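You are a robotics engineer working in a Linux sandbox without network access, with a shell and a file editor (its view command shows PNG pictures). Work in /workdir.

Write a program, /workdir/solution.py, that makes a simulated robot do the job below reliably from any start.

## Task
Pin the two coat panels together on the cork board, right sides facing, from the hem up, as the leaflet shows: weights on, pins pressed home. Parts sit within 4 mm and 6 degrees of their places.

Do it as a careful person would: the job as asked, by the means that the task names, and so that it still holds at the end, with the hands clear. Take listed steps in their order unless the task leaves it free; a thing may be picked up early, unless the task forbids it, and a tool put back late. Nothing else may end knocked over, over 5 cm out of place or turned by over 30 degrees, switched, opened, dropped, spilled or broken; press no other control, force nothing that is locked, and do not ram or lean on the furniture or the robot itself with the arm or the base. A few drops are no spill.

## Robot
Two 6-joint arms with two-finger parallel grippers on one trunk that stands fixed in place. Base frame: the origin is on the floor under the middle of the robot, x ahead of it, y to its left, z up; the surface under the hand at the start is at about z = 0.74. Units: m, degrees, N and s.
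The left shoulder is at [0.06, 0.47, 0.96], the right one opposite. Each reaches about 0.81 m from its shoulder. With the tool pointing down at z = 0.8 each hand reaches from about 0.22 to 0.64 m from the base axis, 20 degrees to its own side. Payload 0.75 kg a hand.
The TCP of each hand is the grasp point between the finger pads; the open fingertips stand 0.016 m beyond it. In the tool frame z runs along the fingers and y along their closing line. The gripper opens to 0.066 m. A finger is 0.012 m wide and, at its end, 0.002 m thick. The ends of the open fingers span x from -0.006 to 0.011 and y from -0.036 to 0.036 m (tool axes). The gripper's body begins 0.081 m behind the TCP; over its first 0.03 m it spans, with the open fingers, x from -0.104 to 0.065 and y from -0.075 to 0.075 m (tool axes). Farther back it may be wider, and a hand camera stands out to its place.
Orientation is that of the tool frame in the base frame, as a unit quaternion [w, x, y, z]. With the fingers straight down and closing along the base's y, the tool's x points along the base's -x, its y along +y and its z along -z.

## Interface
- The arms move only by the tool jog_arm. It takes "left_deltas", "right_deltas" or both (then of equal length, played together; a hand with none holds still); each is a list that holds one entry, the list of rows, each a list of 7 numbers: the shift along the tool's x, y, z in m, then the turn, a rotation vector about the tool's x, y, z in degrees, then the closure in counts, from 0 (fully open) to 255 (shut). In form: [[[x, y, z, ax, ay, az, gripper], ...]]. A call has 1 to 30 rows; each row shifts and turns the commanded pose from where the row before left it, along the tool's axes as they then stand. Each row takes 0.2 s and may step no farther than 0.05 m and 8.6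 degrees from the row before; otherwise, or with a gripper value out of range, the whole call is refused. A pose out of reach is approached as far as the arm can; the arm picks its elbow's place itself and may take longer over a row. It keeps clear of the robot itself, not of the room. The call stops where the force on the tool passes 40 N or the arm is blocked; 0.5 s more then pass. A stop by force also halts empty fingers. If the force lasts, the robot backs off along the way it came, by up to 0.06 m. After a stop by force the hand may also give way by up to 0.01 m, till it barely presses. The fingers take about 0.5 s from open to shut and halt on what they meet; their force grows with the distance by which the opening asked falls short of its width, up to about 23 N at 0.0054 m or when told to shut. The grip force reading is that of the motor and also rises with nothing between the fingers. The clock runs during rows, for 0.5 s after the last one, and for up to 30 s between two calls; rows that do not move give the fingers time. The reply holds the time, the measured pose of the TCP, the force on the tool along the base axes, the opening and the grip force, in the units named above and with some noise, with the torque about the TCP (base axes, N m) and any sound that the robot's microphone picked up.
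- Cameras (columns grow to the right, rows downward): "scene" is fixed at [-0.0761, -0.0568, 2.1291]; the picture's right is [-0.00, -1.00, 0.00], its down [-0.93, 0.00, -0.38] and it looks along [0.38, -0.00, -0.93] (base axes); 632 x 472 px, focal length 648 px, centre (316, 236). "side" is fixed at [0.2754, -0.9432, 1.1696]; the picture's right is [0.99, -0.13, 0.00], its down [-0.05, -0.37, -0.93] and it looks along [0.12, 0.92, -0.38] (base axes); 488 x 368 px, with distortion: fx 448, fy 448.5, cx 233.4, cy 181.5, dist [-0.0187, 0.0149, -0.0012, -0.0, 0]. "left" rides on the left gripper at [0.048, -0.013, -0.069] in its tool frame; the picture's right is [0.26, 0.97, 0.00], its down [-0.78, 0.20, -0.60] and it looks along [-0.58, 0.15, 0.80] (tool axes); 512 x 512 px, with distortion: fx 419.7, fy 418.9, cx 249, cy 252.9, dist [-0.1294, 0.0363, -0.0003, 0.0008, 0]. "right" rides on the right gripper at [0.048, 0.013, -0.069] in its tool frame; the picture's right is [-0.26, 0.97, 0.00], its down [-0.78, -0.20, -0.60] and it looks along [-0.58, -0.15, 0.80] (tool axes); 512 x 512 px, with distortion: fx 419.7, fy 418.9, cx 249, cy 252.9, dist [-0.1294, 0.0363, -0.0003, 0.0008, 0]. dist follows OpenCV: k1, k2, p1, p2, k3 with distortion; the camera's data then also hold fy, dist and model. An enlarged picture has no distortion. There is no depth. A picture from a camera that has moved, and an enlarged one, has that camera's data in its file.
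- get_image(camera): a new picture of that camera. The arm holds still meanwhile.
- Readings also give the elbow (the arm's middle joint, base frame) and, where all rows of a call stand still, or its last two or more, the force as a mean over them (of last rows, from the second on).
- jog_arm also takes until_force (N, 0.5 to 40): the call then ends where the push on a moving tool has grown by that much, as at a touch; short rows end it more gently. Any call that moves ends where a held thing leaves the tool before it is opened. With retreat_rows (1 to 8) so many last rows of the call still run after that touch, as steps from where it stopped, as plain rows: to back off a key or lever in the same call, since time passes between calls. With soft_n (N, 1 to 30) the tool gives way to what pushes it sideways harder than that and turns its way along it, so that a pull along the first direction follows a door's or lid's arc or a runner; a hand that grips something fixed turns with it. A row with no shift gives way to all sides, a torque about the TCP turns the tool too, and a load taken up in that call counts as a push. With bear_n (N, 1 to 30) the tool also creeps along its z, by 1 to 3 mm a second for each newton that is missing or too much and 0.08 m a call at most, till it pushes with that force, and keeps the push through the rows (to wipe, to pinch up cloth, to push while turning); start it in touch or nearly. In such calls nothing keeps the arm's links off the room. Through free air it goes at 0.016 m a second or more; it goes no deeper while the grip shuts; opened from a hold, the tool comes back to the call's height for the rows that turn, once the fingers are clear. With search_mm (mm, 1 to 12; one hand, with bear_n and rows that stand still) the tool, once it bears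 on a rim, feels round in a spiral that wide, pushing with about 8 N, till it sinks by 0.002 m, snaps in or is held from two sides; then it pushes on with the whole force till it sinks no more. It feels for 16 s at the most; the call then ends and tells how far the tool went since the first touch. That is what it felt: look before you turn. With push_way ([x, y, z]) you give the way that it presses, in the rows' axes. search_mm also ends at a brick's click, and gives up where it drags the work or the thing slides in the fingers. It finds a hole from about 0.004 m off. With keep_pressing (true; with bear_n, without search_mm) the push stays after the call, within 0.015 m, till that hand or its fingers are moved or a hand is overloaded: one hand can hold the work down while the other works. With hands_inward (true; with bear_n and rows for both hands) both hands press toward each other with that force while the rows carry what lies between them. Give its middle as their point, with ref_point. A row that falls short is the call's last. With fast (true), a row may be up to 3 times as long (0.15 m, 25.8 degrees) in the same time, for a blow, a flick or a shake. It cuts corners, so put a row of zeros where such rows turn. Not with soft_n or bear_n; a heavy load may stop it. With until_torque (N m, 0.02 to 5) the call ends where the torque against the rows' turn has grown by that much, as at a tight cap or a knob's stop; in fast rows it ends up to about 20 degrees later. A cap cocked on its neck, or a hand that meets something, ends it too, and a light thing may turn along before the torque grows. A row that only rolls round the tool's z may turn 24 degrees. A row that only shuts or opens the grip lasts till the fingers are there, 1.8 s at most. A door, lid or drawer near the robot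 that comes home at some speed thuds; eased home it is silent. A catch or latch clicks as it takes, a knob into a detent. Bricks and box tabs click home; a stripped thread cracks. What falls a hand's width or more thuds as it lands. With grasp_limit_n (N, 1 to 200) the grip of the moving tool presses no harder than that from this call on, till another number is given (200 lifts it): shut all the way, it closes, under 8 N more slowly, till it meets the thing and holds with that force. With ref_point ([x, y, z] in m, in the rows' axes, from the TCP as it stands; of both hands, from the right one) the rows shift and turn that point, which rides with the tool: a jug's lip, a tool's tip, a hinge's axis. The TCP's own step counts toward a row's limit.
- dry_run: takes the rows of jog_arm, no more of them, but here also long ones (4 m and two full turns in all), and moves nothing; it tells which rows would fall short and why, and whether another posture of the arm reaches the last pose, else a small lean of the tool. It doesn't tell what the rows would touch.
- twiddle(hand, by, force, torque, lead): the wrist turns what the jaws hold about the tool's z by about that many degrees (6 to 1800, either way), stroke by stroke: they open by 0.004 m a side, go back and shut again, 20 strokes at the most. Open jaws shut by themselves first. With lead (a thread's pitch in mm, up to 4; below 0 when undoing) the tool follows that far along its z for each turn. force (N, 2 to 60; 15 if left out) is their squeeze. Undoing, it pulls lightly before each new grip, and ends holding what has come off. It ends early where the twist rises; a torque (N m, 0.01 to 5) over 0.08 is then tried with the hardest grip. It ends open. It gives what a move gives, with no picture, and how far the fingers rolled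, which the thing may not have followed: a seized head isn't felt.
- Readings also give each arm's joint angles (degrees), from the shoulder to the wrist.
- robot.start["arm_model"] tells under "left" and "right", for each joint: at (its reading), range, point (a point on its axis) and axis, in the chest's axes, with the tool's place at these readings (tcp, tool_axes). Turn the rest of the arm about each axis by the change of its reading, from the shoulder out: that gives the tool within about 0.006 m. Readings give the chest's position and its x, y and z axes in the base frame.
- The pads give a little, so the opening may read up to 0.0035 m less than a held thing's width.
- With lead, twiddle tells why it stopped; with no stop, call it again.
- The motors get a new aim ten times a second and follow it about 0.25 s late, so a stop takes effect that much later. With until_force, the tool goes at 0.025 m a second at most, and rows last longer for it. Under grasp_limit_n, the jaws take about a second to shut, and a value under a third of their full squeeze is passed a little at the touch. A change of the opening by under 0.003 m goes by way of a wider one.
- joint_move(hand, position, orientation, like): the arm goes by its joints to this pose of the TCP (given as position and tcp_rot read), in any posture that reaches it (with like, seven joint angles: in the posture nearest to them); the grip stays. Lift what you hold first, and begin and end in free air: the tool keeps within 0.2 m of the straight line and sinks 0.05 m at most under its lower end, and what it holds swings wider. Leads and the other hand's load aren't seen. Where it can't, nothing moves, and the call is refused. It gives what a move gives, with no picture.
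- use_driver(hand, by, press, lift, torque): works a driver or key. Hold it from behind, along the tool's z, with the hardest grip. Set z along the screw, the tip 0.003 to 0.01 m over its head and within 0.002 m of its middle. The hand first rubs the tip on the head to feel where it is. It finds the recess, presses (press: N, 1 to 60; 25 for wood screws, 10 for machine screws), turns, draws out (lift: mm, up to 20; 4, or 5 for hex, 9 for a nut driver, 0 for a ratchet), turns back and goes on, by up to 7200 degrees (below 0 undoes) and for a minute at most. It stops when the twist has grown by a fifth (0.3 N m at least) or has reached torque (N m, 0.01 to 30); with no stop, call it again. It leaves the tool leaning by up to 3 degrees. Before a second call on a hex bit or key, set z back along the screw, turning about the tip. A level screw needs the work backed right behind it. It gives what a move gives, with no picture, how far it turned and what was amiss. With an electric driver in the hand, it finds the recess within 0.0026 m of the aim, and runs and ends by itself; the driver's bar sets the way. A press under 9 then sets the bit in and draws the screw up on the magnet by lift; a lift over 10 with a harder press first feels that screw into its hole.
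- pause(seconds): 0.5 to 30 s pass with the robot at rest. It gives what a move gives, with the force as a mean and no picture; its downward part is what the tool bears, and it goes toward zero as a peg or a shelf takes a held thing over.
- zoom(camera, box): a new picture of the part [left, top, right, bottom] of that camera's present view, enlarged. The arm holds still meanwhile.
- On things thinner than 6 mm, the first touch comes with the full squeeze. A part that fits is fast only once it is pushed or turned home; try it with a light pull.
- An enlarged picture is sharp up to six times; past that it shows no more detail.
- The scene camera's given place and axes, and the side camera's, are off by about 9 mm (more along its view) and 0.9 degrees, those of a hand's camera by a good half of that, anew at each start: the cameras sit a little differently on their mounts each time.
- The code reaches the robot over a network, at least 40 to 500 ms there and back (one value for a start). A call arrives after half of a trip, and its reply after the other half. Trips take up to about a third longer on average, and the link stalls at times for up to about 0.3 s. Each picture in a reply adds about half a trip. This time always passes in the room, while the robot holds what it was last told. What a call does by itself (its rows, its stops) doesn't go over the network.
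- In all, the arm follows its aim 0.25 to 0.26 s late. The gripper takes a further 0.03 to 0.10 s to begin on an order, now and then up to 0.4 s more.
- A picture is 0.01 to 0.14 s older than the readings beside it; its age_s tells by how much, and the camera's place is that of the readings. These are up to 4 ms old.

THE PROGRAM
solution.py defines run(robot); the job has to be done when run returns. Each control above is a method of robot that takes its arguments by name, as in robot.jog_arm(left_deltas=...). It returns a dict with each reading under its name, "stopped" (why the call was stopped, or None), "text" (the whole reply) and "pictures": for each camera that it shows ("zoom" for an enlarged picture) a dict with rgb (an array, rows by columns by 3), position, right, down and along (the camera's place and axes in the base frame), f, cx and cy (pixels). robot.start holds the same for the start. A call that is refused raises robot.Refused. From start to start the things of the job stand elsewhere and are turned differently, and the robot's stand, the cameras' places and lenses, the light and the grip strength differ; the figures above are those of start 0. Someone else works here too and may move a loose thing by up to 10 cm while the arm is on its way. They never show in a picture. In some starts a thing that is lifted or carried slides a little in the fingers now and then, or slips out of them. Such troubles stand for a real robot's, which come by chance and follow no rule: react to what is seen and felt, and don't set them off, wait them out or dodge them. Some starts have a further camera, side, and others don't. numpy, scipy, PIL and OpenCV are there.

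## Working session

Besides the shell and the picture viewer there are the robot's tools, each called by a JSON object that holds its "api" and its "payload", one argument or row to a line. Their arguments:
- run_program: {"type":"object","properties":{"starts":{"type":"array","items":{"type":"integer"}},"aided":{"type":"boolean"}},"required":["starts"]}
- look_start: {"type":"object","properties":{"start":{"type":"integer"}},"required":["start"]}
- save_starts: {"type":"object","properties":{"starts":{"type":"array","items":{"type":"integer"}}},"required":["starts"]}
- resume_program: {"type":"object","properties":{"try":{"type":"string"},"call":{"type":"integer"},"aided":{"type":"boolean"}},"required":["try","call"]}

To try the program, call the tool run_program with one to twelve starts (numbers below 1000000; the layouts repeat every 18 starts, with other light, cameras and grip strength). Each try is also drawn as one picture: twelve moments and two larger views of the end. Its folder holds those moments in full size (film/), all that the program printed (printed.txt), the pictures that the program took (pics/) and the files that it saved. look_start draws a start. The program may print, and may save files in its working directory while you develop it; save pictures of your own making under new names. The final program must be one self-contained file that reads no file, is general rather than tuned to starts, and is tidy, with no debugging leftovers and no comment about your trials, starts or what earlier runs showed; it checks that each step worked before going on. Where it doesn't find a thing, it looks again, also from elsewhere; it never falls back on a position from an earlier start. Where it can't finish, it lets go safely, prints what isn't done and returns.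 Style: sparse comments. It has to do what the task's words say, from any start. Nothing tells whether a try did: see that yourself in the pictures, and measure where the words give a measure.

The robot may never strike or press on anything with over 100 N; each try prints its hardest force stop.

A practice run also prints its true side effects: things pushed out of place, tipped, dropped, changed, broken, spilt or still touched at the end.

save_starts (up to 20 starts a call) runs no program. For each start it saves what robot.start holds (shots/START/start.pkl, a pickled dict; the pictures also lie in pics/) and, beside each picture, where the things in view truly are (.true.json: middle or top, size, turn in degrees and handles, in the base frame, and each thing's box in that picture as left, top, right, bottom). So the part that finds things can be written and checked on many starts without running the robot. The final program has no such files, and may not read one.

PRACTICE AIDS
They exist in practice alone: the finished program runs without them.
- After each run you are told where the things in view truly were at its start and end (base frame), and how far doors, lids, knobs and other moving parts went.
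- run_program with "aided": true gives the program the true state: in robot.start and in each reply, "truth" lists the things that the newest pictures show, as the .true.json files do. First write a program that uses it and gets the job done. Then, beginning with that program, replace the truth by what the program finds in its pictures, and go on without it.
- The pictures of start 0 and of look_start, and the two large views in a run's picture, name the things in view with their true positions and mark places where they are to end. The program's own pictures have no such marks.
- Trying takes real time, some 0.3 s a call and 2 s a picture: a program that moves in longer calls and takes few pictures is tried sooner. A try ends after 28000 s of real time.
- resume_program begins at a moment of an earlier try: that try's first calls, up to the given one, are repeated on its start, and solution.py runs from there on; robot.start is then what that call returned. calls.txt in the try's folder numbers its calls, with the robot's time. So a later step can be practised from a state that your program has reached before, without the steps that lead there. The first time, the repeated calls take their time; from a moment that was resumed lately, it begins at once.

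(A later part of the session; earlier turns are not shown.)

```bash
cd /workdir && cat src/g_panels.py src/dbg.py exp/full.py
```

```text
    def misplacement(self, panel):
        """How far the panel's holes have to move."""
        return apply(self.board @ panel.seat, HOLES) - apply(panel.pose, HOLES)

    def locate_panel(self, views, panel):
        room, best = self.room(panel, self.narrow, *self.placed, *self.loose), (None, 0.45)
        for guesses in ([panel.pose] * (panel.pose is not None), None):
            for pose in find_panel(views, panel) if guesses is None else guesses:
                for _ in range(2):
                    pose, share = retrace(views, panel.outline, [room.resting(panel, pose)], ON_TABLE)
                log(panel.name, share, show(inv(self.board @ panel.seat) @ pose))  # DBG
                best = max(best, (pose, share), key=lambda found: found[1])
                if share > 0.75 - 0.03 * len(self.placed):
                    panel.pose = pose
                    return
        panel.pose = best[0]
        if panel.pose is None:
            raise Failure(f"the {panel.name} is not in sight")

    def check_panels(self, panels):
        """Looks at the board and at panels from above."""
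        self.only()
        views = self.overhead.look(np.concatenate([apply(self.board, DOTS), *(p.corners(0.01) for p in panels)]))
        self.locate_board(views)
        for panel in panels[::-1]:
            self.locate_panel(views, panel)

    def glance(self, view, panel, sigma):
        """Corrects a panel's pose with a picture from a hand."""
        pose, share = retrace([view], panel.outline, [panel.pose], sigma)
        log('glance', share, show(inv(panel.pose) @ pose))  # DBG
        overlay(view, apply(pose, np.r_[walk(panel.polygon, .005)[0], HOLES]), 'glance')  # DBG
        if share < 0.4:
            raise Failure(f"the {panel.name} is not where it was")
        panel.pose = pose

    def picks(self, arm, panel, depths):
        """Ways to pick a panel up, best first: (cost, place, width, tool pose on it)."""
        room, options = self.room(panel), []
        for depth in depths:
            for cost, x, width, hold in panel.grasps(np.sign(panel.pose[2, 2]), depth):
                cost += arm.access(panel.pose @ hold, RISE)[0] + (depths[0] - depth) / 0.003
                if np.isfinite(cost):
                    cost += crowding(room, panel.pose @ hold, min(width + 0.01, FULL_OPENING))
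                    options.append((cost, x, width, hold))
        return ranked(options)

    def laying(self, arm, panel, hold):
        """(cost, pose) of the place nearest to its seat where a held panel can be laid down."""
        places = [(y, self.board @ shifted(panel.seat, y * Y)) for y in mm(0, 8, 16, 24, 32, 42)]
        return min(((y / 0.01 + arm.access(place @ hold, RISE)[0], place) for y, place in places),
                   key=lambda option: option[0])

    def clasp(self, arm, panel, width, hold):
        """Closes a hand on a panel's edges."""
        arm.glide(panel.pose @ hold, step=0.004)
        armstate(arm, panel.pose @ hold)  # DBG
        if abs(arm.grip(width - 0.008, 4) - width) > 0.004:
            raise Failure(f"the {arm.name} hand missed the {panel.name}")
        hold = inv(panel.pose) @ arm.pose
        arm.load = apply(inv(hold), walk(panel.polygon, 0.02)[0])
        return hold

    def in_hand(self, arm, panel, hold):
        """Checks how a panel sits in the hand."""
        view = arm.photo()
        panel.pose = arm.pose @ inv(hold)
        self.glance(view, panel, (0.003, 0.002, 0.002, 0.03, 0.05, 0.03))
        return inv(panel.pose) @ arm.pose

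    def grip_panel(self, arm, panel, width, hold):
        self.only(arm)
        arm.grip(min(width + 0.01, FULL_OPENING))
        self.approach(arm, panel.pose @ hold)
        arm.glide(shifted(panel.pose @ hold, 0.014 * Z))
        self.glance(arm.photo(), panel, (0.002, 0.002, 0.0005, 0.005, 0.005, 0.02))
        hold = self.clasp(arm, panel, width, hold)
        arm.berth = arm.pose
        return hold

    def take_panel(self, arm, panel, width, hold):
        hold = self.grip_panel(arm, panel, width, hold)
        arm.glide(shifted(arm.pose, RISE), step=0.008)
        return self.in_hand(arm, panel, hold)

    def leave_panel(self, arm, panel, hold, place):
        """Slides a held panel to a place, till its hem meets the rail, and lets go."""
        goal = aim = place @ shifted(hold, OVERRUN)
        for _ in range(3):
            arm.glide(aim, step=0.002, free=False)
            armstate(arm, goal)  # DBG
            panel.pose = arm.pose @ inv(hold)
            if (apply(inv(place) @ panel.pose, HOLES) - HOLES < OVERRUN / 2 + mm(0.3, 1, 9)).all():
                break
            aim = twisted(aim, 0.5 * twist_between(arm.pose, goal) * (1, 1, 0, 0, 0, 1))
        log('   let go at', show(inv(place) @ panel.pose))  # DBG
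        arm.rest()
        self.let_go(arm, 0.012)

    def put_panel(self, arm, panel, hold):
        place, = cheapest([self.laying(arm, panel, hold)], f"lay the {panel.name} down")
        beside = place @ frame(mm(3.5, 3.5, 0))
        self.approach(arm, beside @ hold, panel)
        arm.glide(shifted(beside @ hold, 0.02 * Z))
        hold = self.in_hand(arm, panel, hold)
        tips = apply(place @ hold, hand_points(arm.opening)[0])
        up = Z * max(place[2, 3] - THICK / 2 - tips[:, 2].min(), 0)
        arm.glide(shifted(beside @ hold, up), step=0.004, free=False)
        armstate(arm, shifted(beside @ hold, up))  # DBG
        self.leave_panel(arm, panel, hold, shifted(place, up))

    def carry_panel(self, panel):
        options = [(cost + self.laying(arm, panel, hold)[0], arm, width, hold)
                   for arm in self.arms for cost, _, width, hold in self.picks(arm, panel, mm(5, 1.3))]
        arm, width, hold = cheapest(options, f"carry the {panel.name}")
        log('carry', arm.name, width, show(hold))  # DBG
        self.put_panel(arm, panel, self.take_panel(arm, panel, width, hold))

    def shift_panel(self, panel):
        """Slides a panel to its seat by its edges, if a hand can get hold of them."""
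        seat = self.board @ panel.seat
        for _, arm, width, hold in ranked((cost + arm.access(seat @ hold, RISE)[0], arm, width, hold) for arm in self.arms
                                          for cost, _, width, hold in self.picks(arm, panel, mm(1))):
            log('shift', arm.name, width, show(hold))  # DBG
            self.leave_panel(arm, panel, self.grip_panel(arm, panel, width, hold), seat)
            return True
        return False

    def meeting(self, giver, taker, held, wanted):
        """(cost, pose) of the best place in the air to pass a panel from hand to hand."""
        middle = (giver.stand[:3, 3] + taker.stand[:3, 3]) / 2
        poses = [frame(middle + (ahead, 0, 0), rot(Z, yaw) @ rot(X, 90 * giver.side))
                 for ahead in (0.32, 0.37, 0.42) for yaw in (-15, 0, 15)]
        return min(((giver.access(pose @ held, -0.03 * pose[:3, 2])[0] + taker.access(pose @ wanted, 0.03 * pose[:3, 2])[0],
                     pose) for pose in poses), key=lambda option: option[0])

    def turn_panel(self, panel):
        """Turns a panel over by passing it from hand to hand, and lays it down."""
        options = []
        for giver, taker in (self.arms, self.arms[::-1]):
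            first = self.picks(giver, panel, mm(8, 1.3))[:20]
            second = ranked((cost + self.laying(taker, panel, hold)[0], x, width, hold)
                            for cost, x, width, hold in panel.grasps(1, 0.0045) if first)
            pairs = ranked((a[0] + b[0], a[2:], b[2:]) for a in first for b in second if abs(a[1] - b[1]) > 0.035)
            for cost, a, b in pairs[:20]:
                effort, pose = self.meeting(giver, taker, a[1], b[1])
                options.append((cost + effort, giver, taker, a, b, pose))
        giver, taker, first, (width, hold), pose = cheapest(options, f"turn the {panel.name} over")
        log('turn', giver.name, show(first[1]), show(hold), show(pose))  # DBG
        held, across = self.take_panel(giver, panel, *first), pose[:3, 2]
        taker.grip(min(width + 0.016, FULL_OPENING))
        self.approach(giver, pose @ held, panel, rise=-0.01 * across)
        giver.glide(pose @ held)
        self.approach(taker, pose @ hold, panel, rise=0.09 * across)
        held = self.in_hand(giver, panel, held)
        taker.glide(panel.pose @ shifted(hold, 0.014 * Z))
        self.glance(taker.photo(), panel, (0.002, 0.002, 0.002, 0.02, 0.02, 0.02))
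        hold = self.clasp(taker, panel, width, hold)
        taker.berth = self.laying(taker, panel, hold)[1] @ shifted(hold, mm(4, 4, 2))
        giver.release(FULL_OPENING)
        giver.glide(shifted(giver.pose, -0.08 * across))
        self.park(giver)
        self.put_panel(taker, panel, self.in_hand(taker, panel, hold))

    def pushes(self, panel):
        """Pushes on the panel's edge, best first: (error left, point, direction, distance)."""
        holes, middle = apply(panel.pose, HOLES), apply(panel.pose, panel.centre)
        wanted, options = lift(self.misplacement(panel) + self.board[:3, :3] @ OVERRUN / 3).ravel(), []
        points, normals = walk(panel.polygon, 0.006)
        straight = (np.roll(normals, 1, 0) * np.roll(normals, -1, 0)).sum(1) > 0.9
        for point, normal in zip(apply(panel.pose, points[straight]), normals[straight] @ panel.pose[:3, :3].T):
            for slant in (-20, -10, 0, 10, 20):
                way = rot(Z, slant) @ unit(lift(-normal))
                turning = np.cross(point - middle, way)[2] / GYRATION ** 2 * Z
                effect = (way + np.cross(turning, holes - middle)).ravel()
                amount = min(effect @ wanted / (effect @ effect), 0.045, 0.15 / max(norm(turning), 1e-6))
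                if amount > 0:
                    stroke = amount * (way + np.cross(turning, point - middle))
                    options.append((norm(wanted - amount * effect) / norm(wanted), point, unit(stroke), norm(stroke), normal))
        return ranked(options)

    def push_panel(self, panel):
        """Nudges a panel toward its seat with the shut fingertips, if there is a push that helps."""
        room, options = self.room(panel), []
        for left, point, way, distance, normal in self.pushes(panel)[:80]:
            if left > 0.7 or options and 10 * left + 0.5 > options[0][0]:
                break
            for arm, tilt, turn in product(self.arms, (0, 25, 40, 50), (-30, 0, 30)):
                pose = reaching(point, lean(arm.bearing(point) + turn, tilt), THICK / 2)
                toe = apply(pose, FINGER_END) - point
                low, high = (min(toe[toe[:, 2] < height], key=normal.dot) for height in (0, THICK / 2))
                pose = shifted(pose, -lift(low + high) / 2)
                start, end = shifted(pose, -0.005 * way), shifted(pose, distance * way)
                cost = 10 * left + ((low - high) @ normal / 0.001) ** 2 + max(arm.access(p, RISE)[0] for p in (start, end))
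                if np.isfinite(cost):
                    cost += max(crowding(room, p, 0) for p in (start, end))
                    options = ranked(options + [(cost, arm, start, end, way)])
        if not options:
            return False
        _, arm, start, end, way = options[0]
        log('push', arm.name, apply(start, TIP) * 1000, apply(end, TIP) * 1000, angle(end[:3, 2], -Z))  # DBG
        self.only(arm)
        arm.grip(0)
        self.approach(arm, start)
        arm.glide(shifted(start, -0.003 * Z), step=0.008, free=False)
        armstate(arm, start)  # DBG
        aim = shifted(end, -0.003 * Z)
        for _ in range(4):
            arm.glide(aim, step=0.003, free=False)
            armstate(arm, end)  # DBG
            short = (apply(end, TIP) - apply(arm.pose, TIP)) @ way
            if short < 0.0003:
                break
            aim = shifted(aim, min(short, 0.001) * way)
        arm.glide(shifted(end, 0.006 * Z - 0.004 * way), shifted(end, RISE - 0.004 * way))
        panel.pose = shifted(panel.pose, (end - start)[:3, 3] - 0.005 * way)
        return True

    def arrange(self, panels, tolerances, first_hole=0):
        """Brings panels to their seats, looking after each move; returns how far off their holes remain."""
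        def error(panel):
            return norm(self.misplacement(panel)[first_hole:]).max()

        for tolerance in tolerances:
            for panel in (panel for panel in panels if error(panel) > tolerance):
                astray = error(panel) > 0.055 or abs(self.misplacement(panel)[:, 2]).max() > 0.0025
                if panel.pose[2, 2] < 0 and not self.placed:
                    self.turn_panel(panel)
                elif astray and not self.placed:
                    self.carry_panel(panel)
                elif not (self.push_panel(panel) or self.shift_panel(panel)):
                    continue
                self.check_panels(panels)
                break
        return max(map(error, panels))

    def lay_panel(self, index):
        if self.arrange(self.panels[:index + 1], mm(3, 0.9, 0.9, 1, 1.1, 1.2, 1.4, 1.6, 1.8)) > 0.0025:
            raise Failure(f"the {self.panels[index].name} does not come to its place")
import time, pickle
np.set_printoptions(precision=2, suppress=True, linewidth=220)
LOG = open('log.txt', 'w'); T0 = time.time(); NC = [0]
def log(*a): print('[%d %.0f/%.0f]' % (NC[0], time.time() - T0, time.process_time()), *[round(float(v), 3) if isinstance(v, (float, np.floating)) else v for v in a], file=LOG, flush=True)
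def show(T): return '%s %s' % ((T[:3, 3] * 1000).round(1), np.degrees(turn_of(T)).round(1))
_call = Rig.call
def call(self, control, **k):
    NC[0] += 1
    try: r = _call(self, control, **k)
    except Exception as e:
        NC[0] -= 1; log('REFUSED', control, e); raise
    if r.get('stopped'): log('STOPPED', control, r['stopped'][:75])
    extra = [l for l in r['text'].split('\n') if 'clock' in r and not l.startswith(('clock', 'left_', 'right_', 'chest', 'left joints', 'right joints', 'stops so far'))]
    if extra and not r.get('stopped'): log('NOTE', control, extra)
    if r.get('truth'): self.truth = r['truth']
    return r
Rig.call = call
def side(job, P, k=6):
    if 'side' not in job.rig.robot.start['pictures']: return
    v = View(job.rig.robot.start['pictures']['side']); v.pose = job.right.stand @ inv(job.right.shoulder) @ v.given
    job.rig.picture('side', zoom_box(v, v.project(np.array([P])), v.size[0] / k))
def armstate(a, goal=None):
    log('  ', a.name[0], *(('miss', ((apply(a.pose, TIP) - apply(goal, TIP)) * 1000).round(1), round(float(np.degrees(norm(twist_between(goal, a.pose)[3:]))), 1)) if goal is not None else (a.q.round(),)), 'F', np.round(a.read('force')).astype(int), 'o', round(a.opening * 1000, 1))
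VERBOSE = False
def overlay(view, pts, name, k=1):
    img = cv2.resize(view.rgb, None, fx=k, fy=k, interpolation=cv2.INTER_CUBIC)
    for p in view.project(pts): cv2.circle(img, tuple(np.round((p + .5) * k - .5).astype(int).tolist()), 1, (0, 255, 255), -1)
    cv2.imwrite('k%03d_%s.png' % (NC[0], name), np.clip(img[..., ::-1], 0, 255).astype(np.uint8))
def keep(job, arm, panel, name):
    pts = np.r_[panel.corners(), apply(panel.pose, HOLES)]
    overlay(arm.photo(), pts, name)
def drawn(view, thing, pose, name, more=np.zeros((0, 3))):
    overlay(view, np.r_[apply(pose, thing.contour(apply(inv(pose), view.pose[:3, 3]))[0]), more], name)
class _P(pickle.Pickler):
    def persistent_id(s, o):
        if o is s.robot: return 'robot'
        if isinstance(o, type) and globals().get(o.__name__) is o and o.__module__ == Rig.__module__: return o.__name__
def dump(job, name, what=None):
    with open(name + '.pkl', 'wb') as f:
        p = _P(f); p.robot = job.rig.robot; p.dump((job if what is None else what, NC[0]))
    log('dump', name)
def load(robot, path):
    u = pickle.Unpickler(open(path, 'rb')); u.persistent_load = lambda n: robot if n == 'robot' else globals()[n]
    job, NC[0] = u.load(); return job
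def truth(job, everything=False):
    """true places relative to the nominal board, in mm"""
    T = job.rig.call('get_image', camera='scene').get('truth')
    if not T: return
    T = T if isinstance(T, list) else T.get('things', T)
    mat = lift(np.round(((job.right.shoulder @ inv(job.right.stand))[:3, 3] - (.44, .01, 0)) / .05) * .05 + (.44, .01, 0), .752); out = []
    for t in T:
        c = np.array(t['centre']) - mat; n = t['name']
        if 'pinning' in n: out.append('board %s %.0f' % (c[:2] * 1000, t['yaw'] + 90))
        elif 'panel' in n: out.append('%s %s %.0f/%d' % (n.split()[1], (c * 1000).round().astype(int), t['yaw'] + 90, t['tilt']))
        elif 'tilt' in t and 'kit' not in n and (everything or abs(c[1]) < .1):
            d = min((c - h for h in (RINGS if 'weight' in n else HOLES)), key=norm) if abs(c[1]) < .1 else c
            out.append('%s%s/%d' % (n[0], (d * 1000).round().astype(int), t['tilt']))
    log('TRUTH', ' '.join(out))
_load = load
def load(robot, path):
    job = _load(robot, path)
    if not hasattr(job, 'snapped'):
        job.panels = job.wide, job.narrow; job.shunned = []; job.snapped = None
        for a in job.arms: a.gaze = a.mount[:3, :3] @ unit(np.array([0, -0.3, 1]))
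    return job

def case(name, views, room, thing):
    packed = [dict(rgb=v.rgb.astype(np.uint8), f=v.f, c=v.c, dist=v.dist, pose=v.pose, hidden=v.hidden) for v in views]
    pickle.dump((packed, room.__dict__, type(thing).__name__, thing.colour, thing.pose), open('c%03d_%s.pkl' % (NC[0], name), 'wb'))
FROM, UNTIL = None, 99
def run(robot):
    job, first = (load(robot, '/workdir/runs/%s/step%d.pkl' % FROM), FROM[1] + 1) if FROM else (Job(robot), 0)
    go(job, first)
def go(job, first):
    for k, (name, step) in list(enumerate(job.steps()))[first:UNTIL + 1]:
        ok = job.attempt(step); log('STEP', k, name, ok, 'clock', job.rig.reading['clock'])
        if not ok: break
        pass
        dump(job, 'step%d' % k)
    job.attempt(job.clear); truth(job, True); log('END', ok, 'snaps', job.rig.snaps)
```

```bash
cd /workdir && cat src/h_things.py
```

```text
    def find_loose(self, views, area):
        room, points = self.room(), plane(*area, 0.001, 0.008)
        for kind in (Weight("brass"), Pin("red"), Pin("white")):
            taken = [apply(thing.pose, 0.7 * thing.surface) for thing in self.loose + self.placed]
            poses = kind.search(views, room, points, np.concatenate([apply(self.board, DOTS), *taken]))
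            self.loose += [type(kind)(kind.colour, pose) for pose in poses]
        log('loose', *['%s%s%s' % (t.colour[0], (t.pose[:3, 3] * 1000).round().astype(int), '^' * int(abs(t.pose[2, 2]) > .5)) for t in self.loose])  # DBG

    def further_looks(self):
        """Views with the areas that they show: wider from above, then with the hands' cameras."""
        self.only()
        yield self.overhead.look(plane(*WIDER_AREA, 0.005, 0), 4.0), WIDER_AREA
        for y, x in product((-0.33, -0.16, 0, -0.5, 0.16, 0.33), (-0.12, 0.1)):
            arm, target = self.arms[y <= 0], np.array([x, y, 0])
            for _, q in ranked((strain(q), q) for q in self.viewpoints(arm, [target]))[:1]:
                self.only(arm)
                arm.grip(FULL_OPENING)
                self.travel(arm, q)
                yield [arm.photo()], (target - 0.14, target + 0.14)

    def supply(self, kind):
        """The loose things of one kind, looked for anew if none is known."""
        looks = self.further_looks()
        while not (things := [thing for thing in self.loose if thing.name == kind.name]):
            look = next(looks, None)
            if look is None:
                raise Failure(f"no {kind.name} is in sight")
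            self.find_loose(*look)
        return things

    def roll(self, arm, room, pose, width, hold, rise=None, extra=lambda tool: 0):
        """(cost, pose) of the best way round to grip or leave a round thing that has a pose."""
        options = []
        turns = np.arange(0, 360, 15)
        if abs(pose[2, 2]) > 0.98:
            turns = heading(pose[:2, :2].T @ (pose - arm.stand)[:2, 3]) + np.r_[-24:25:4, 30:331:15]
        for turn in turns:
            turned = pose @ frame(rotation=rot(Z, turn))
            tool = turned @ hold
            if tool[2, 2] < -0.45:
                way = lead_in(tool) if rise is None else rise
                failed = sum(2 + 2 * (norm(twist_between(tool, other)[3:]) < 0.25)
                             for other in self.shunned if norm(apply(tool, TIP) - apply(other, TIP)) < 0.012)
                options.append((arm.access(tool, way)[0] + (tool[2, 1] / 0.3) ** 2 + failed + extra(tool), turned, way))
        best = np.inf, pose
        for cost, turned, way in ranked(options):
            if cost < best[0]:
                cost += crowding(room, turned @ hold, width, way)
                best = (cost, turned) if cost < best[0] else best
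        return best

    def close_up(self, arm, thing, margin=0.01):
        reach = norm(thing.profile).max() + margin
        return arm.photo(thing.pose[:3, 3] + reach * np.r_[np.eye(3), -np.eye(3)] @ arm.pose[:3, :3].T)

    def inspect(self, arm, thing):
        """Corrects the pose of a round thing at rest with a hand's camera."""
        view, room, spot = self.close_up(arm, thing), self.room(thing), thing.pose[:3, 3]
        case('inspect', [view], room, thing)  # DBG
        _, pose = max((thing.settle(view, room, spot, spot - self.overhead.lens.pose[:3, 3], widths)
                       for widths in (ROUGH, SHARP)), key=lambda found: found[0])
        log('inspect', thing.name, spot * 1000, 'now', (pose - thing.pose)[:3, 3] * 1000, angle(thing.pose[:3, 2], pose[:3, 2]))  # DBG
        drawn(view, thing, pose, 'take')  # DBG
        if not thing.shown(view, room, pose, 0.38, 0.15):
            self.shunned.append(shifted(arm.pose, -lead_in(arm.pose)))
            raise Failure(f"the {thing.name} is not where it was")
        thing.pose = pose

    def held(self, arm, thing, hold):
        """Checks how a round thing sits in the hand."""
        thing.pose = arm.pose @ inv(hold)
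        view, room = self.close_up(arm, thing, 0.003), self.room(thing)
        if arm.opening < 0.015:
            view.hidden = []
        thing.pose = arm.pose @ inv(hold)
        case('held', [view], room, thing)  # DBG
        pose = thing.refine([view], room, thing.pose, IN_HAND, (0, -14, 14))
        seen, ray = thing.shown(view, room, pose), unit((pose - view.pose)[:3, 3])
        pose = shifted(pose, ray * (ray @ (thing.pose - pose)[:3, 3]))
        log('held', show(inv(thing.pose) @ pose), arm.opening)  # DBG
        drawn(view, thing, pose, 'held')  # DBG
        if abs(arm.opening - thing.width) > 0.009 or not seen:
            raise Failure(f"the {thing.name} slipped")
        thing.pose = pose
        return inv(pose) @ arm.pose

    def seize(self, arm, thing, width, hold):
        self.only(arm)
        room = self.room(thing)
        pose, = cheapest([self.roll(arm, room, thing.pose, width + SLACK, hold)], f"grip the {thing.name}")
        arm.grip(width + SLACK)
        self.approach(arm, pose @ hold, rise=lead_in(pose @ hold))
        self.inspect(arm, thing)
        pose, = cheapest([self.roll(arm, room, thing.pose, width + SLACK, hold,
                                    extra=lambda tool: (norm(twist_between(arm.pose, tool)[3:]) / 0.2) ** 2)],
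                         f"grip the {thing.name}")
        tool = pose @ hold
        if norm(twist_between(arm.pose, tool)[3:]) > 0.15:
            self.approach(arm, tool, rise=lead_in(tool))
        thing.pose = pose
        return self.close_on(arm, thing, width, tool)

    def close_on(self, arm, thing, width, tool):
        """Closes a hand on a round thing; returns how it is held."""
        arm.glide(shifted(tool, 0.35 * lead_in(tool)), step=0.008)
        armstate(arm, shifted(tool, 0.35 * lead_in(tool)))  # DBG
        for _ in range(2):
            arm.glide(tool, step=0.004)
            armstate(arm, tool)  # DBG
            if (miss := norm(apply(arm.pose, TIP) - apply(tool, TIP))) < 0.0012:
                break
        if miss > 0.004 or abs(arm.grip(width - 0.008, 4) - width) > 0.004:
            self.shunned.append(tool)
            raise Failure(f"the {arm.name} hand missed the {thing.name}")
        armstate(arm, tool)  # DBG
        slip = (apply(inv(tool) @ arm.pose, TIP) - TIP) * (1, 0, 1)
        hold, arm.berth = inv(thing.pose) @ tool @ frame(slip), arm.pose
        arm.load = apply(inv(hold), np.r_[thing.surface, [thing.profile[0, 1] * Z]])
        return hold

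    def tug(self, arm, tool, heights, seconds=0):
        """Pulls lightly upward from a pose; tells whether the hand came along."""
        for height in heights:
            arm.glide(shifted(tool, height * Z), step=0.003, free=False)
            if seconds:
                self.rig.call("pause", seconds=seconds)
            log('   tug', (apply(arm.pose, TIP) - apply(tool, TIP)) * 1000, arm.read('force'), arm.opening * 1000)  # DBG
            if (apply(arm.pose, TIP) - apply(tool, TIP))[2] < height - 0.004:
                return False
        return True

    def levers(self, arm, pin):
        """Ways to lever a stuck pin out across the block: (cost, arc of tool poses)."""
        room, foot = self.room(pin), apply(pin.pose, pin.foot)
        if pin.pose[2, 2] < 0.5:
            out = unit(lift(pin.pose[:3, 2]))
            ways = [(abs(tilt - 15) / 15, reaching(pin.pose[:3, 3], lean(heading(-out), tilt), 0.002), foot, 32 * out)
                    for tilt in (-5, 5, 15, 25)]
        else:
            ways = [(side * (foot[1] - BLOCK[:, 1].mean()) / 0.015 + (tilt / 25) ** 2, reaching(foot, lean(0, tilt), 0),
                     foot + 0.007 * side * Y, 63 * side * Y) for side in (-1, 1) for tilt in (0, 10, 20, 30)]
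        for cost, tool, pivot, toward in ways:
            arc = [placing(pivot, pivot, rot(np.cross(Z, toward), part)) @ tool for part in LEVER]
            gap = room.gap(apply(arc[-3], hand_points(pin.width)[1]))
            cost += max(arm.access(pose, 0.01 * Z)[0] for pose in arc) + (max(0.003 - gap, 0) / 0.005) ** 2
            log('   lever', toward, angle(tool[:3, 2], -Z), cost, gap * 1000)  # DBG
            yield cost, arc

    def pry(self, arm, pin):
        """Grips a stuck pin anew and rolls the hand slowly over till it comes out; returns how it is held."""
        self.let_go(arm)
        arc, = cheapest(self.levers(arm, pin), f"free the {pin.name}")
        self.approach(arm, arc[0], rise=lead_in(arc[0]))
        self.inspect(arm, pin)
        arc, = cheapest(self.levers(arm, pin), f"free the {pin.name}")
        hold = self.close_on(arm, pin, pin.width, arc[0])
        arm.berth = None
        if not any(self.tug(arm, pose, mm(9, 18), 6) for pose in arc[1:]):
            self.let_go(arm, 0.012)
            raise Failure(f"the {pin.name} does not come out of the block")
        return hold

    def free_spots(self):
        room = self.room()
        return [spot for spot in STAGES
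                if room.floor(np.concatenate([circle(spot, radius) for radius in mm(6, 13, 20)])).max() < 0.001]

    def take(self, arm, thing, width, hold):
        hold = self.seize(arm, thing, width, hold)
        in_block = isinstance(thing, Pin) and outside(BLOCK, apply(thing.pose, thing.point))[0] < 0.003
        if in_block and not any(self.tug(arm, arm.berth, mm(5.5, 12)) for _ in range(2)):
            self.shunned.append(arm.berth)
            hold, room = self.pry(arm, thing), self.room(thing)
            places = [(k - tilt / 20, frame(lift(spot, height), rot(Z, arm.bearing(lift(spot))) @ rot(Y, -tilt)))
                      for k, spot in enumerate(self.free_spots()) for tilt, height in Pin.slants]
            arm.berth = cheapest([self.roll(arm, room, place, width + SLACK, hold, RISE, lambda _: cost)
                                  for cost, place in places], f"put the {thing.name} down")[0] @ hold
            raise Failure(f"the {thing.name} was stuck in the block")
        arm.glide(shifted(arm.berth, RISE), step=0.008)
        return self.held(arm, thing, hold)

    def let_go(self, arm, slack=SLACK):
        arm.release(slack)
        arm.glide(shifted(arm.pose, lead_in(arm.pose)), step=0.006)

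    def put(self, arm, thing, width, hold, place):
        room = self.room(thing)
        place, = cheapest([self.roll(arm, room, place, width + SLACK, hold, RISE)], f"put the {thing.name} down")
        self.approach(arm, place @ hold, thing)
        arm.glide(shifted(place @ hold, 0.012 * Z))
        hold = self.held(arm, thing, hold)
        arm.glide(shifted(place @ hold, 0.003 * Z), step=0.004)
        armstate(arm, place @ hold)  # DBG
        arm.glide(place @ hold, step=0.002, free=False)
        armstate(arm, place @ hold)  # DBG
        thing.pose = place
        self.let_go(arm)

    def seating(self, arm, room, seat, width, hold):
        """(cost, pose) of the best way round to bring a held thing to its seat, or else nearly there."""
        for short in mm(0, 3):
            cost, pose = self.roll(arm, room, shifted(seat, short * Z), width + 0.002, hold, 0.025 * Z,
                                   lambda tool: (heading(tool[:3, 2] + 0.01 * X) / 80) ** 6)
            if np.isfinite(cost):
                break
        return cost + short / 0.001, shifted(pose, -short * Z)

    def pickups(self, things, holds, count):
        """The best ways to get one of the things into one of the holds: (cost, arm, thing, width, hold)."""
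        options, rooms = [], [self.room(thing) for thing in things]
        for (cost, arm, width, hold), (thing, room) in product(ranked(holds), zip(things, rooms)):
            if len(options) < count or cost < options[-1][0]:
                cost += self.roll(arm, room, thing.pose, width + SLACK, hold)[0]
                options = ranked(options + [(cost, arm, thing, width, hold)])[:count]
        return options

    def restage(self, things, holds):
        """Moves one of the things to a free place, where it can be taken in one of the holds."""
        firsts = self.pickups(things, [(cost, arm, width, hold) for arm in self.arms
                                       for cost, width, hold in things[0].grasps(False)], 5)
        holds = ranked({hold[1]: hold for hold in holds[::-1]}.values())
        room, options = self.room(), []
        for spot in self.free_spots():
            poses = [frame(lift(spot, height), turn) for turn, height, _ in things[0].stances() if abs(turn[2, 2]) < 0.5]
            seconds = self.pickups([type(things[0])("", pose) for pose in poses], holds, 8)
            options += [(cost + then + self.roll(arm, room, staged.pose, width + SLACK, hold, RISE)[0],
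                         arm, thing, width, hold, staged.pose)
                        for cost, arm, thing, width, hold in firsts for then, _, staged, _, _ in seconds]
            if any(option[0] < firsts[0][0] + holds[0][0] + 4 for option in options):
                break
        arm, thing, width, hold, place = cheapest(options, f"get hold of a {things[0].name}")
        log('restage', arm.name, thing.name, show(thing.pose), 'to', show(place), 'hold', show(hold))  # DBG
        self.put(arm, thing, width, self.take(arm, thing, width, hold), place)

    def fetch(self, kind, seat):
        """Takes a loose thing in a hold that suits its seat: (arm, thing, hold)."""
        things = self.supply(kind)
        things = self.on_board(things) or things
        room = self.room(*things)
        holds = ranked((cost + self.seating(arm, room, seat, width, hold)[0], arm, width, hold)
                       for arm in self.arms for cost, width, hold in kind.grasps(True))
        direct = self.pickups(things, holds, 1)
        if holds and (not direct or direct[0][0] > holds[0][0] + 7):
            self.restage(things, holds)
            direct = self.pickups(things, holds, 1)
        arm, thing, width, hold = cheapest(direct, f"set a {kind.name}")
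        log('fetch', arm.name, thing.name, direct[0][0], 'tilt', angle(hold[:3, 2], -Z), 'h', apply(hold, TIP)[2] * 1000)  # DBG
        return arm, thing, self.take(arm, thing, width, hold)

    def standing(self, kind, seat, within):
        """A loose thing of this kind that stands upright at a seat, if there is one."""
        return next((thing for thing in self.loose if thing.name == kind.name and abs(thing.pose[2, 2]) > 0.98
                     and norm((thing.pose - seat)[:2, 3]) < within), None)

    def set_weight(self, ring, tolerance):
        kind, seat = Weight("brass"), self.board @ frame(ring + THICK * Z - Weight.foot)
        if not self.standing(kind, seat, tolerance):
            arm, weight, hold = self.fetch(kind, seat)
            self.put(arm, weight, weight.width, hold, seat)
            self.inspect(arm, weight)
        if not (weight := self.standing(kind, seat, tolerance)):
            raise Failure("the weight is not on its ring")
        log('WEIGHT', (weight.pose - seat)[:3, 3] * 1000, angle(weight.pose[:3, 2], Z))  # DBG
        self.loose.remove(weight)
        self.placed.append(weight)
```

```bash
cd /workdir && cat src/i_pins.py; cat off.py; cat S L R K
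```

```text
    def lookout(self, arm, tool, point):
        """(cost, posture) of the best place for the other hand's camera to look across one hand's work."""
        other, room, options = self.arms[arm is self.left], self.room(*self.loose), [(np.inf, None)]
        busy, hand = apply(tool, np.concatenate(hand_points(0.02))[::2]), np.concatenate(hand_points(FULL_OPENING))[::2]
        for across, tilt, distance in product(range(40, 141, 10), range(12, 61, 8), mm(190, 220, 250, 290, 340)):
            turn = lean(heading(tool[:3, 2]) + across * arm.side, tilt)
            pose = placing(other.mount[:3, 3], point - distance * turn @ other.gaze, turn)
            q = other.solve(pose)
            if q is not None and norm(apply(pose, hand)[:, None, :2] - busy[:, :2]).min() > 0.025:
                hidden = room.cast(lift(circle(point, 0.004), point[2] + 0.001), -turn @ other.gaze) < distance
                options.append((strain(q) + ((across - 90) / 30) ** 2 + ((tilt - 30) / 15) ** 2 + distance / 0.1
                                + 5 * hidden.mean(), q))
        return min(options, key=lambda option: option[0])

    def two_views(self, arm, mouth):
        """Pictures of a hole from both hands, set against its rim; the working hand's comes last."""
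        other = self.arms[arm is self.left]
        other.grip(FULL_OPENING)
        self.travel(other, *cheapest([self.lookout(arm, arm.pose, mouth)], "watch the pin"))
        other.rest()
        around = np.concatenate([lift(circle(mouth, 0.011), mouth[2] + z) for z in (-0.002, 0.042)])
        views = other.photo(around), arm.photo(around)
        views[0].hidden, views[1].hidden = views[0].hidden + views[1].hidden, []
        rim, inward = rims([np.zeros(3)], HOLE_RADIUS, 24)
        outline = rim, inward, 0.0002 * np.cross(Z, inward), np.full(len(rim), 0.0001)
        for view in views:
            hole, share, _ = trace([view], lambda *_: outline, frame(mouth), np.repeat([0.001, 1e-5], 3), mm(1.6, 0.8, 0.4))
            ray = unit(mouth - view.pose[:3, 3])
            off = np.cross(ray, np.cross(hole[:3, 3] - mouth, ray))
            log('   hole', share, off * 1000)  # DBG
            if share > 0.6:
                view.pose = shifted(view.pose, -off)
            self.unsure |= share <= 0.6 or norm(off) > 0.0009
        return views

    def sight(self, arm, pin, hold, mouth):
        """How a pin is held, seen from two sides against the hole that it is to enter."""
        _, own = views = self.two_views(arm, mouth)
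        room, pin.pose = self.room(pin), arm.pose @ inv(hold)
        guess = pin.pose  # DBG
        case('sight', views, room, pin)  # DBG
        pin.pose = pin.refine(views, room, pin.pose, IN_HAND, (0, -8, 8))
        log('sight', show(inv(guess) @ pin.pose), 'point', (apply(pin.pose, pin.point) - mouth) * 1000, 'axis', np.degrees(pin.pose[:2, 2]))  # DBG
        for v, n in zip(views, 'ab'): drawn(v, pin, pin.pose, n, lift(circle(mouth, HOLE_RADIUS), mouth[2]))  # DBG
        if abs(arm.opening - pin.width) > 0.004 or not pin.shown(own, room, pin.pose):
            raise Failure(f"the {pin.name} slipped")
        return inv(pin.pose) @ arm.pose

    def press(self, arm, tool, point):
        """Leads a point of the tool straight down to its place in a pose and presses, till a pin snaps home."""
        snaps = self.rig.snaps

        def miss():
            return apply(arm.pose, point) - apply(tool, point)

        def stroke(way, bias):
            for start, end in zip(STROKE, STROKE[1:]):
                heights, forces, limits = np.linspace(start, end, 5)[1:].T
                going = arm.sink([shifted(tool, bias + z * Z) for z in heights], forces, way)
                log('   press', forces[-1], miss() * 1000, arm.read('force'))  # DBG
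                if not going or self.rig.snaps > snaps or not -0.0025 < miss()[2] < limits[-1]:
                    break
                bias = bias - 0.4 * lift(miss())
            return self.rig.snaps > snaps or miss()[2] < STROKE[-1, 2]

        for attempt in range(14):
            hover = (STROKE[0, 0] + 0.003 * (attempt == 0)) * Z
            way = arm.poise(shifted(tool, arm.bias + hover))
            off = miss() - hover
            log('   poise', off * 1000)  # DBG
            if attempt and norm(off[:2]) < 0.00065 + 0.00005 * attempt:
                if stroke(way, arm.bias - off * Z):
                    return arm.rest()
                break
            arm.bias = np.clip(arm.bias - max(0.7 / (1 + attempt / 2), 0.4) * off, -0.005, 0.005)
        arm.glide(shifted(arm.pose, 0.008 * Z), shifted(tool, HOVER), step=0.004, free=False)
        raise Miss("the pin does not go into its hole")

    def insert(self, arm, pin, seat, hold, mouth):
        for tries_left in (3, 2, 1, 0):
            hold = self.sight(arm, pin, hold, mouth)
            self.only(arm)
            try:
                return self.press(arm, seat @ hold, apply(inv(hold), pin.point))
            except Miss:
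                self.unsure = True
                if not tries_left:
                    raise

    def thumb(self, pin, seat):
        """Presses a pin that stands in its hole home with the shut fingertips."""
        room, top, options = self.room(pin), apply(seat, -pin.foot), []
        for arm, tilt, turn in product(self.arms, (15, 30, 42, 52), (-20, 0, 20)):
            tool = placing(TIP_CORNERS[1], top, lean(arm.bearing(top) + turn, tilt))
            options.append((arm.access(tool, lead_in(tool))[0] + crowding(room, tool, 0) + (tilt / 50) ** 2, arm, tool))
        arm, tool = cheapest(options, "press the pin home")
        self.only(arm)
        arm.grip(0.03)
        self.approach(arm, tool, rise=lead_in(tool))
        self.check_pin(arm, pin, seat)
        arm.grip(0)
        self.press(arm, tool, TIP_CORNERS[1])
        arm.glide(shifted(arm.pose, lead_in(tool)))
        arm.grip(0.03)
        if self.check_pin(arm, pin, seat) > 0.002:
            raise Failure(f"the {pin.name} does not go home")

    def check_pin(self, arm, pin, seat):
        """Looks at a pin in its hole; returns how far it stands above its seat."""
        pin.pose = seat
        view, room = self.close_up(arm, pin, 0.003), self.room(pin)
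        case('check', [view], room, pin)  # DBG
        pin.pose = pin.refine([view], room, seat, IN_HOLE)
        drawn(view, pin, pin.pose, 'end')  # DBG
        log('PIN', len(self.placed) - 1, (pin.pose - seat)[:3, 3] * 1000, np.degrees(pin.pose[:2, 2]))  # DBG
        height = (pin.pose - seat)[2, 3]
        if height < -0.003 or not pin.shown(view, room, pin.pose):
            raise Failure(f"the {pin.name} does not stand in its hole")
        return height

    def bring_pin(self, index, seat):
        if self.unsure or index < 3:
            self.check_panels(self.panels)
            self.arrange(self.panels, mm(1.4, 1.6), index)
        self.unsure = False
        mouth = apply(self.narrow.pose, HOLES[index] + THICK / 2 * Z)
        arm, pin, hold = self.fetch(Pin(PIN_COLOURS[index]), seat)
        # The needle has to find both the panels' holes and the one in the cork.
        aim = shifted(seat, 0.4 * lift(mouth - seat[:3, 3]))
        aim, = cheapest([self.seating(arm, self.room(pin), aim, pin.width, hold)], f"set the {pin.name}")
        self.approach(arm, aim @ hold, pin, rise=0.03 * Z)
        arm.glide(shifted(aim @ hold, HOVER))
        snaps = self.rig.snaps
        self.insert(arm, pin, aim, hold, mouth)
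        self.let_go(arm, 0.005)
        self.snapped = index if self.rig.snaps > snaps else None
        self.check_pin(arm, pin, seat)
        return pin

    def set_pin(self, index):
        seat = self.board @ frame(HOLES[index] + 2 * THICK * Z - Pin.foot)
        pin = self.standing(Pin(PIN_COLOURS[index]), seat, 0.005) or self.bring_pin(index, seat)
        if self.snapped != index:
            self.thumb(pin, seat)
        pin.pose = seat
        self.loose.remove(pin)
        self.placed.append(pin)

    def clear(self):
        """Puts back what the hands hold and takes them out of the way."""
        for arm in sorted(self.arms, key=lambda arm: arm.berth is not None):
            if arm.berth is None:
                arm.release(SLACK * bool(arm.closure < 255))
            if arm.pose[2, 3] < 0.06:
                arm.glide(shifted(arm.pose, 0.03 * Z))
            elif arm.pose[2, 2] > -0.45:
                arm.glide(shifted(arm.pose, 0.06 * arm.side * Y))
            if arm.berth is not None and arm.opening > FULL_OPENING * (1 - arm.closure / 255) + 0.002:
                self.approach(arm, arm.berth)
                arm.glide(shifted(arm.berth, 0.001 * Z), step=0.005, free=False)
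                self.let_go(arm)
            arm.release(0)
            self.park(arm)

    def review(self):
        """Finds the weights afresh."""
        self.placed = [thing for thing in self.placed if isinstance(thing, Pin)]
        self.recover()

    def recover(self):
        self.clear()
        self.look_round(self.overhead.look(plane(*WORK_AREA, 0.005, 0), 4.0))

    def attempt(self, step):
        """Does a step, looking round afresh after each failure; tells whether it was done."""
        for failures in range(7):
            try:
                if failures and self.board is not None:
                    self.recover()
                step()
                return True
            except (Failure, self.rig.robot.Refused) as failure:
                print(f"Setback: {failure}.")
                log('FAILURE', failure); truth(self, True)  # DBG
        return False

    def steps(self):
        yield "find the kit", self.survey
        for arm in self.arms:
            yield f"calibrate the {arm.name} arm", partial(self.calibrate, arm)
        for index, panel in enumerate(self.panels):
            yield f"lay the {panel.name}", partial(self.lay_panel, index)
        for index, ring in enumerate(RINGS):
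            yield f"set weight {index + 1}", partial(self.set_weight, ring, 0.0022)
        for index in range(len(HOLES)):
            yield f"set pin {index + 1}", partial(self.set_pin, index)
        yield "look the work over", self.review
        for index, ring in enumerate(RINGS):
            yield f"check weight {index + 1}", partial(self.set_weight, ring, 0.0033)


def run(robot):
    job = Job(robot)
    steps = list(job.steps())
    while steps and job.attempt(steps[0][1]):
        steps.pop(0)
    job.attempt(job.clear)
    print("Not done: " + ", ".join(name for name, _ in steps) + "." if steps else "The panels are pinned together.")
"""offline helpers"""
import glob, json, os, pickle, sys
import numpy as np
from PIL import Image
src = ''.join(open(f).read() for f in sorted(glob.glob('/workdir/src/[a-z]_*.py')))
open('/workdir/tmp/lib.py', 'w').write(src)
exec(compile(src, '/workdir/tmp/lib.py', 'exec'))
np.set_printoptions(precision=2, suppress=True, linewidth=220)
def log(*a): print(*[round(float(v), 3) if isinstance(v, (float, np.floating)) else v for v in a])
def show(T): return '%s %s' % ((T[:3, 3] * 1000).round(1), np.degrees(turn_of(T)).round(1))
def keep(*a, **k): pass
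def pic(f):
    d = json.load(open(f[:-4] + '.json')); d['rgb'] = np.array(Image.open(f).convert('RGB')); return d
class Replay:
    def __init__(s, run):
        s.files = [f for f in sorted(glob.glob(run + '/pics/*.png')) if '/000_' not in f]
        s.robot = s; s.start = {'pictures': {'scene': pic(run + '/pics/000_scene.png')}}
    def picture(s, cam, box=None): return View(pic(s.files.pop(0)))
def save(name, img, k=1):
    im = Image.fromarray(np.clip(img, 0, 255).astype(np.uint8))
    if k != 1: im = im.resize((int(im.width * k), int(im.height * k)), Image.BICUBIC)
    im.save('/workdir/tmp/' + name)
def dots(view, pts, k=1, img=None, col=(0, 255, 255), r=1):
    img = cv2.resize(view.rgb, None, fx=k, fy=k, interpolation=cv2.INTER_CUBIC) if img is None else img
    for p in view.project(pts):
        cv2.circle(img, tuple(np.round(((p + .5) * k - .5)).astype(int).tolist()), r, col, -1)
    return img
def tile(ims, cols):
    h = max(i.shape[0] for i in ims); w = max(i.shape[1] for i in ims)
    M = np.zeros((h * ((len(ims) + cols - 1) // cols), w * cols, 3), np.float32)
    for k, i in enumerate(ims): M[k // cols * h:k // cols * h + i.shape[0], k % cols * w:k % cols * w + i.shape[1]] = i
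    return M
def unpickle(path):
    u = pickle.Unpickler(open('/workdir/runs/' + path, 'rb')); u.persistent_load = lambda n: None if n == 'robot' else globals()[n]
    return u.load()[0]

def case(*a): pass
def uncase(path):
    packed, r, kind, colour, pose = pickle.load(open(path, 'rb')); views = []
    for d in packed:
        v = View(dict(rgb=d['rgb'], f=1, cx=0, cy=0, right=X, down=Y, along=Z, position=X)); d.pop('rgb'); v.__dict__.update(d); views.append(v)
    room = Room.__new__(Room); room.__dict__.update(r)
    return views, room, globals()[kind](colour, pose)
#!/bin/bash
# S runprefix : short summary of each try
for d in /workdir/runs/$1*; do echo "== $(basename $d)"; grep -A12 Traceback $d/printed.txt | tail -6
grep -E "${2:-FAILURE|STOPPED|END}" $d/log.txt | tr -s ' ' | sed -E 's/\[ /[/g; s/ \]/]/g' | cut -c1-170
grep STEP $d/log.txt | sed -E 's/^\[([0-9]+) ([0-9]+)\/[0-9]+\] STEP ([0-9]+).*/\3:\1@\2/' | xargs
grep TRUTH $d/log.txt | tail -1 | tr -s ' ' | sed -E 's/\[ /[/g; s/ \]/]/g'; done
#!/bin/bash
# L [regex to show] [run dir glob] : latest log
d=$(ls -d /workdir/runs/${2:-}* | tail -1); tail -8 $d/printed.txt
if [ -n "$1" ]; then grep -E "$1" $d/log.txt; else grep -vE "\] +(fix|cheapest|shown|seen|board|dump|[lr] miss|NOTE|hole|press [035].0) " $d/log.txt; fi | tr -s ' ' | sed -E 's/^\[([0-9]+) [0-9\/]+\]/\1/; s/\[ /[/g; s/ \]/]/g' | cut -c1-330
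#!/bin/bash
# R run from to [exclude regex]
awk -F'[][ ]' -v a=$2 -v b=$3 '$2>=a && $2<=b' /workdir/runs/$1/log.txt | grep -vE "\] +(${4:-fix|cheapest|seen|board|dump})" | tr -s ' ' | sed -E 's/^\[([0-9]+) [0-9\/]+\]/\1/; s/\[ /[/g; s/ \]/]/g' | cut -c1-${W:-170}
#!/bin/bash
# K run from to [cols] [scale] [regex]: montage of the debug pictures in a range of calls
cd /workdir/runs/$1; f=$(ls k*.png | grep -E "${6:-.}" | awk -v a=$2 -v b=$3 '{n=substr($0,2)+0} n>=a && n<=b' | sort -V); python3 /workdir/mont.py /workdir/tmp/m.png ${4:-5} ${5:-0.5} $f
```

```bash
cd /workdir && ./S 045_start46; W=200 ./R 045_start46 375 470 "fix|cheapest|seen|board|dump|press|poise|hole"
```

```text
== 045_start46
[403 1812/139] FAILURE the right hand missed the white pin
[426 1915/170] FAILURE the white pin slipped
[455 2020/204] FAILURE the white pin slipped
[485 2112/232] FAILURE the white pin slipped
[515 2195/258] FAILURE the white pin slipped
[544 2299/290] FAILURE the white pin slipped
[574 2382/315] FAILURE the white pin slipped
[587 2407/315] END False snaps 5
0:12@110 1:32@184 2:52@234 3:99@359 4:180@692 5:200@738 6:217@789 7:253@941 8:287@1098 9:318@1230 10:348@1464 11:383@1720 12:575@2384
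[587 2407/315] TRUTH side [3 -1 14] 0/0 front [3 -30 16] 0/0 b[-1 -3 31]/0 b[0 -2 31]/0 p[-117 -272 2]/90 p[1 -2 20]/0 p[-56 -292 7]/90 p[0 -2 20]/0 p[1 -2 21]/0 p[5 -458 2]/180 p[0 -2 20]/0 p[31 -431 3]/90 p[0 -2 20]/0
379 NOTE jog_arm ['heard: snap']
383 starts [32.94 34.88]
383 PIN 5 [0.68 -0.22 -1.31] [0.64 1.13]
383 shown red pin 0.742 1.0 102 [-6.1 -31.8 27.7] [-1.1 0.6 -0.1] [0.01 0.02 1.]
383 STEP 11 set pin 5 True clock 924.4
383 fetch right white pin 0.851 tilt 54.0 h -0.562
389 inspect white pin [-53.89 -285.77 5.5] now [-1.61 -0.34 -0.] 0.061
389 shown white pin 0.803 1.0 95 [-55.5 -286.1 5.5] [0.4 127.1 127.1] [0.01 1. 0.]
390 r miss [-0.4 -1.4 0.8] 0.5 F [-1 -1 -1] o 17.9
391 r miss [0.2 -1.2 -0.3] 0.4 F [1 1 -1] o 17.9
392 r miss [0.2 0.6 0.3] 0.2 F [0 0 -1] o 17.9
393 r miss [-1.5 0.2 1.] 0.4 F [-2 0 0] o 9.9
394 tug [-0.43 -0.04 0.38] [3.0, 0.7, -10.1] 9.9
395 tug [-0.38 -0.01 0.58] [1.7, -0.2, -9.2] 9.9
397 lever [0.21 32. 0.] 5.0 1.503 39.324
397 lever [0.21 32. 0.] 5.0 0.867 25.05
397 lever [0.21 32. 0.] 15.0 0.226 10.343
397 lever [0.21 32. 0.] 25.0 2.006 -2.216
400 inspect white pin [-55.5 -286.11 5.5] now [-1.22 -2.33 0.] 0.447
400 shown white pin 0.811 1.0 83 [-56.7 -288.4 5.5] [0.1 -127.2 -127.2] [-0. 1. -0.]
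400 lever [-0.04 32. 0.] 5.0 1.504 39.325
400 lever [-0.04 32. 0.] 5.0 0.868 25.052
400 lever [-0.04 32. 0.] 15.0 0.228 10.344
400 lever [-0.04 32. 0.] 25.0 1.318 -0.157
401 r miss [-0. -1.7 0.7] 0.3 F [-2 -2 0] o 16.7
402 r miss [3.2 0.9 9.3] 0.7 F [-4 -2 14] o 17.5
403 r miss [3.5 1. 9.2] 0.8 F [-6 -3 16] o 17.5
403 FAILURE the right hand missed the white pin
404 TRUTH side [3 -1 14] 0/0 front [3 -30 16] 0/0 b[-1 -3 31]/0 b[0 -2 31]/0 p[-117 -272 2]/90 p[1 -2 20]/0 p[-56 -292 7]/90 p[0 -2 20]/0 p[1 -2 21]/0 p[0 -2 20]/0 p[31 -431 3]/90 p[0 -2 20]/0 board [
417 narrow panel 0.805 [-0.3 -0.5 0.] [0. -0. 0.1]
417 wide panel 1.0 [-0.1 0.2 0.] [0. -0. 0.2]
417 shown red pin 0.63 1.0 117 [-123.1 -268.2 5.5] [63.6 -77.5 -77.5] [-0.98 0.2 -0.]
417 shown white pin 0.818 1.0 121 [24.5 -431.5 5.5] [78. -53.5 -53.5] [-0.93 -0.36 0.]
417 shown white pin 0.789 1.0 82 [0. -452.9 -0.] [-0.7 -0.4 -0.] [-0.01 0.01 1.]
417 shown white pin 0.654 1.0 98 [-56.3 -284.2 5.5] [1.6 126.5 126.5] [0.03 1. -0.]
417 loose r[-123 -268 6] w[25 -431 6] w[0 -453 0]^ w[-56 -284 6]
417 fetch right white pin 0.999 tilt 54.0 h -0.562
420 inspect white pin [0.03 -452.88 -0.] now [0.51 -2.88 -0.] 0.761
420 shown white pin 0.685 1.0 99 [0.5 -455.8 -0.] [-1.5 -0.3 -0.] [-0.01 0.03 1.]
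421 r miss [-1.1 0.3 -5.4] 0.3 F [2 -1 -2] o 18.2
422 r miss [-1.1 1.7 -2.5] 0.2 F [0 1 -1] o 18.2
423 r miss [-0.1 -0.7 -2.1] 0.1 F [6 -3 -3] o 18.2
424 r miss [-0.3 -0.7 -2.3] 0.2 F [2 -1 0] o 9.9
426 starts [-18.95 -15.12 -25.84 -21.6 -31.76 -13.52]
426 shown white pin 0.26 0.786 119 [0.2 -454.3 38.9] [-7.6 6.1 104.5] [-0.03 0.14 0.99]
426 held [0.1 0.7 -0.] [0.1 6.7 -0.] 0.01
426 FAILURE the white pin slipped
427 TRUTH side [3 -1 14] 0/0 front [3 -30 16] 0/0 b[-1 -3 31]/0 b[0 -2 31]/0 p[-117 -272 2]/90 p[1 -2 20]/0 p[-56 -292 7]/90 p[0 -2 20]/0 p[1 -2 21]/0 p[1 -455 42]/180 p[0 -2 20]/0 p[31 -431 3]/90 p[0
447 narrow panel 0.807 [-0.3 -0.5 0.] [0. -0. 0.1]
447 wide panel 1.0 [-0.1 0.2 0.] [0. -0. 0.1]
447 shown red pin 0.629 1.0 117 [-123. -268.1 5.5] [63.5 -77.6 -77.6] [-0.98 0.2 0.]
447 shown white pin 0.821 1.0 121 [24.5 -431.5 5.5] [78. -53.4 -53.4] [-0.93 -0.36 0.]
447 shown white pin 0.798 1.0 82 [0.6 -453.9 -0.] [-0.9 -0.4 0.] [-0.01 0.02 1.]
447 shown white pin 0.653 1.0 98 [-56.3 -284.1 5.5] [2. 126.3 126.3] [0.03 1. 0.]
447 loose r[-123 -268 6] w[24 -431 6] w[1 -454 0]^ w[-56 -284 5]
447 fetch right white pin 0.998 tilt 54.0 h -0.562
450 inspect white pin [0.6 -453.89 -0.] now [0.7 -3.29 0.] 0.801
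450 shown white pin 0.648 1.0 102 [1.3 -457.2 -0.] [-1. 0.4 0.] [0.01 0.02 1.]
451 r miss [0.5 -0.4 0.] 0.3 F [3 -1 -1] o 17.9
452 r miss [-0.4 0. -0.3] 0.2 F [-5 2 1] o 17.9
453 r miss [-0.1 -0.3 -0.] 0.3 F [-4 1 0] o 9.9
455 starts [-17.01 -13.41 -27.48 -22.7 -15.68 -17.97]
455 shown white pin 0.242 0.786 115 [1.8 -453.7 38.9] [-5.2 3.1 104.6] [-0.03 0.09 1.]
455 held [0.2 0.9 0.5] [-1.3 4.3 -0.] 0.01
455 FAILURE the white pin slipped
456 TRUTH side [3 -1 14] 0/0 front [3 -30 16] 0/0 b[-1 -3 31]/0 b[0 -2 31]/0 p[-117 -272 2]/90 p[1 -2 20]/0 p[-56 -292 7]/90 p[0 -2 20]/0 p[1 -2 21]/0 p[3 -456 42]/180 p[0 -2 20]/0 p[31 -431 3]/90 p[0
```

```bash
cd /workdir && ./K 045_start46 390 580 5 0.5
```

```text
(no output)
```

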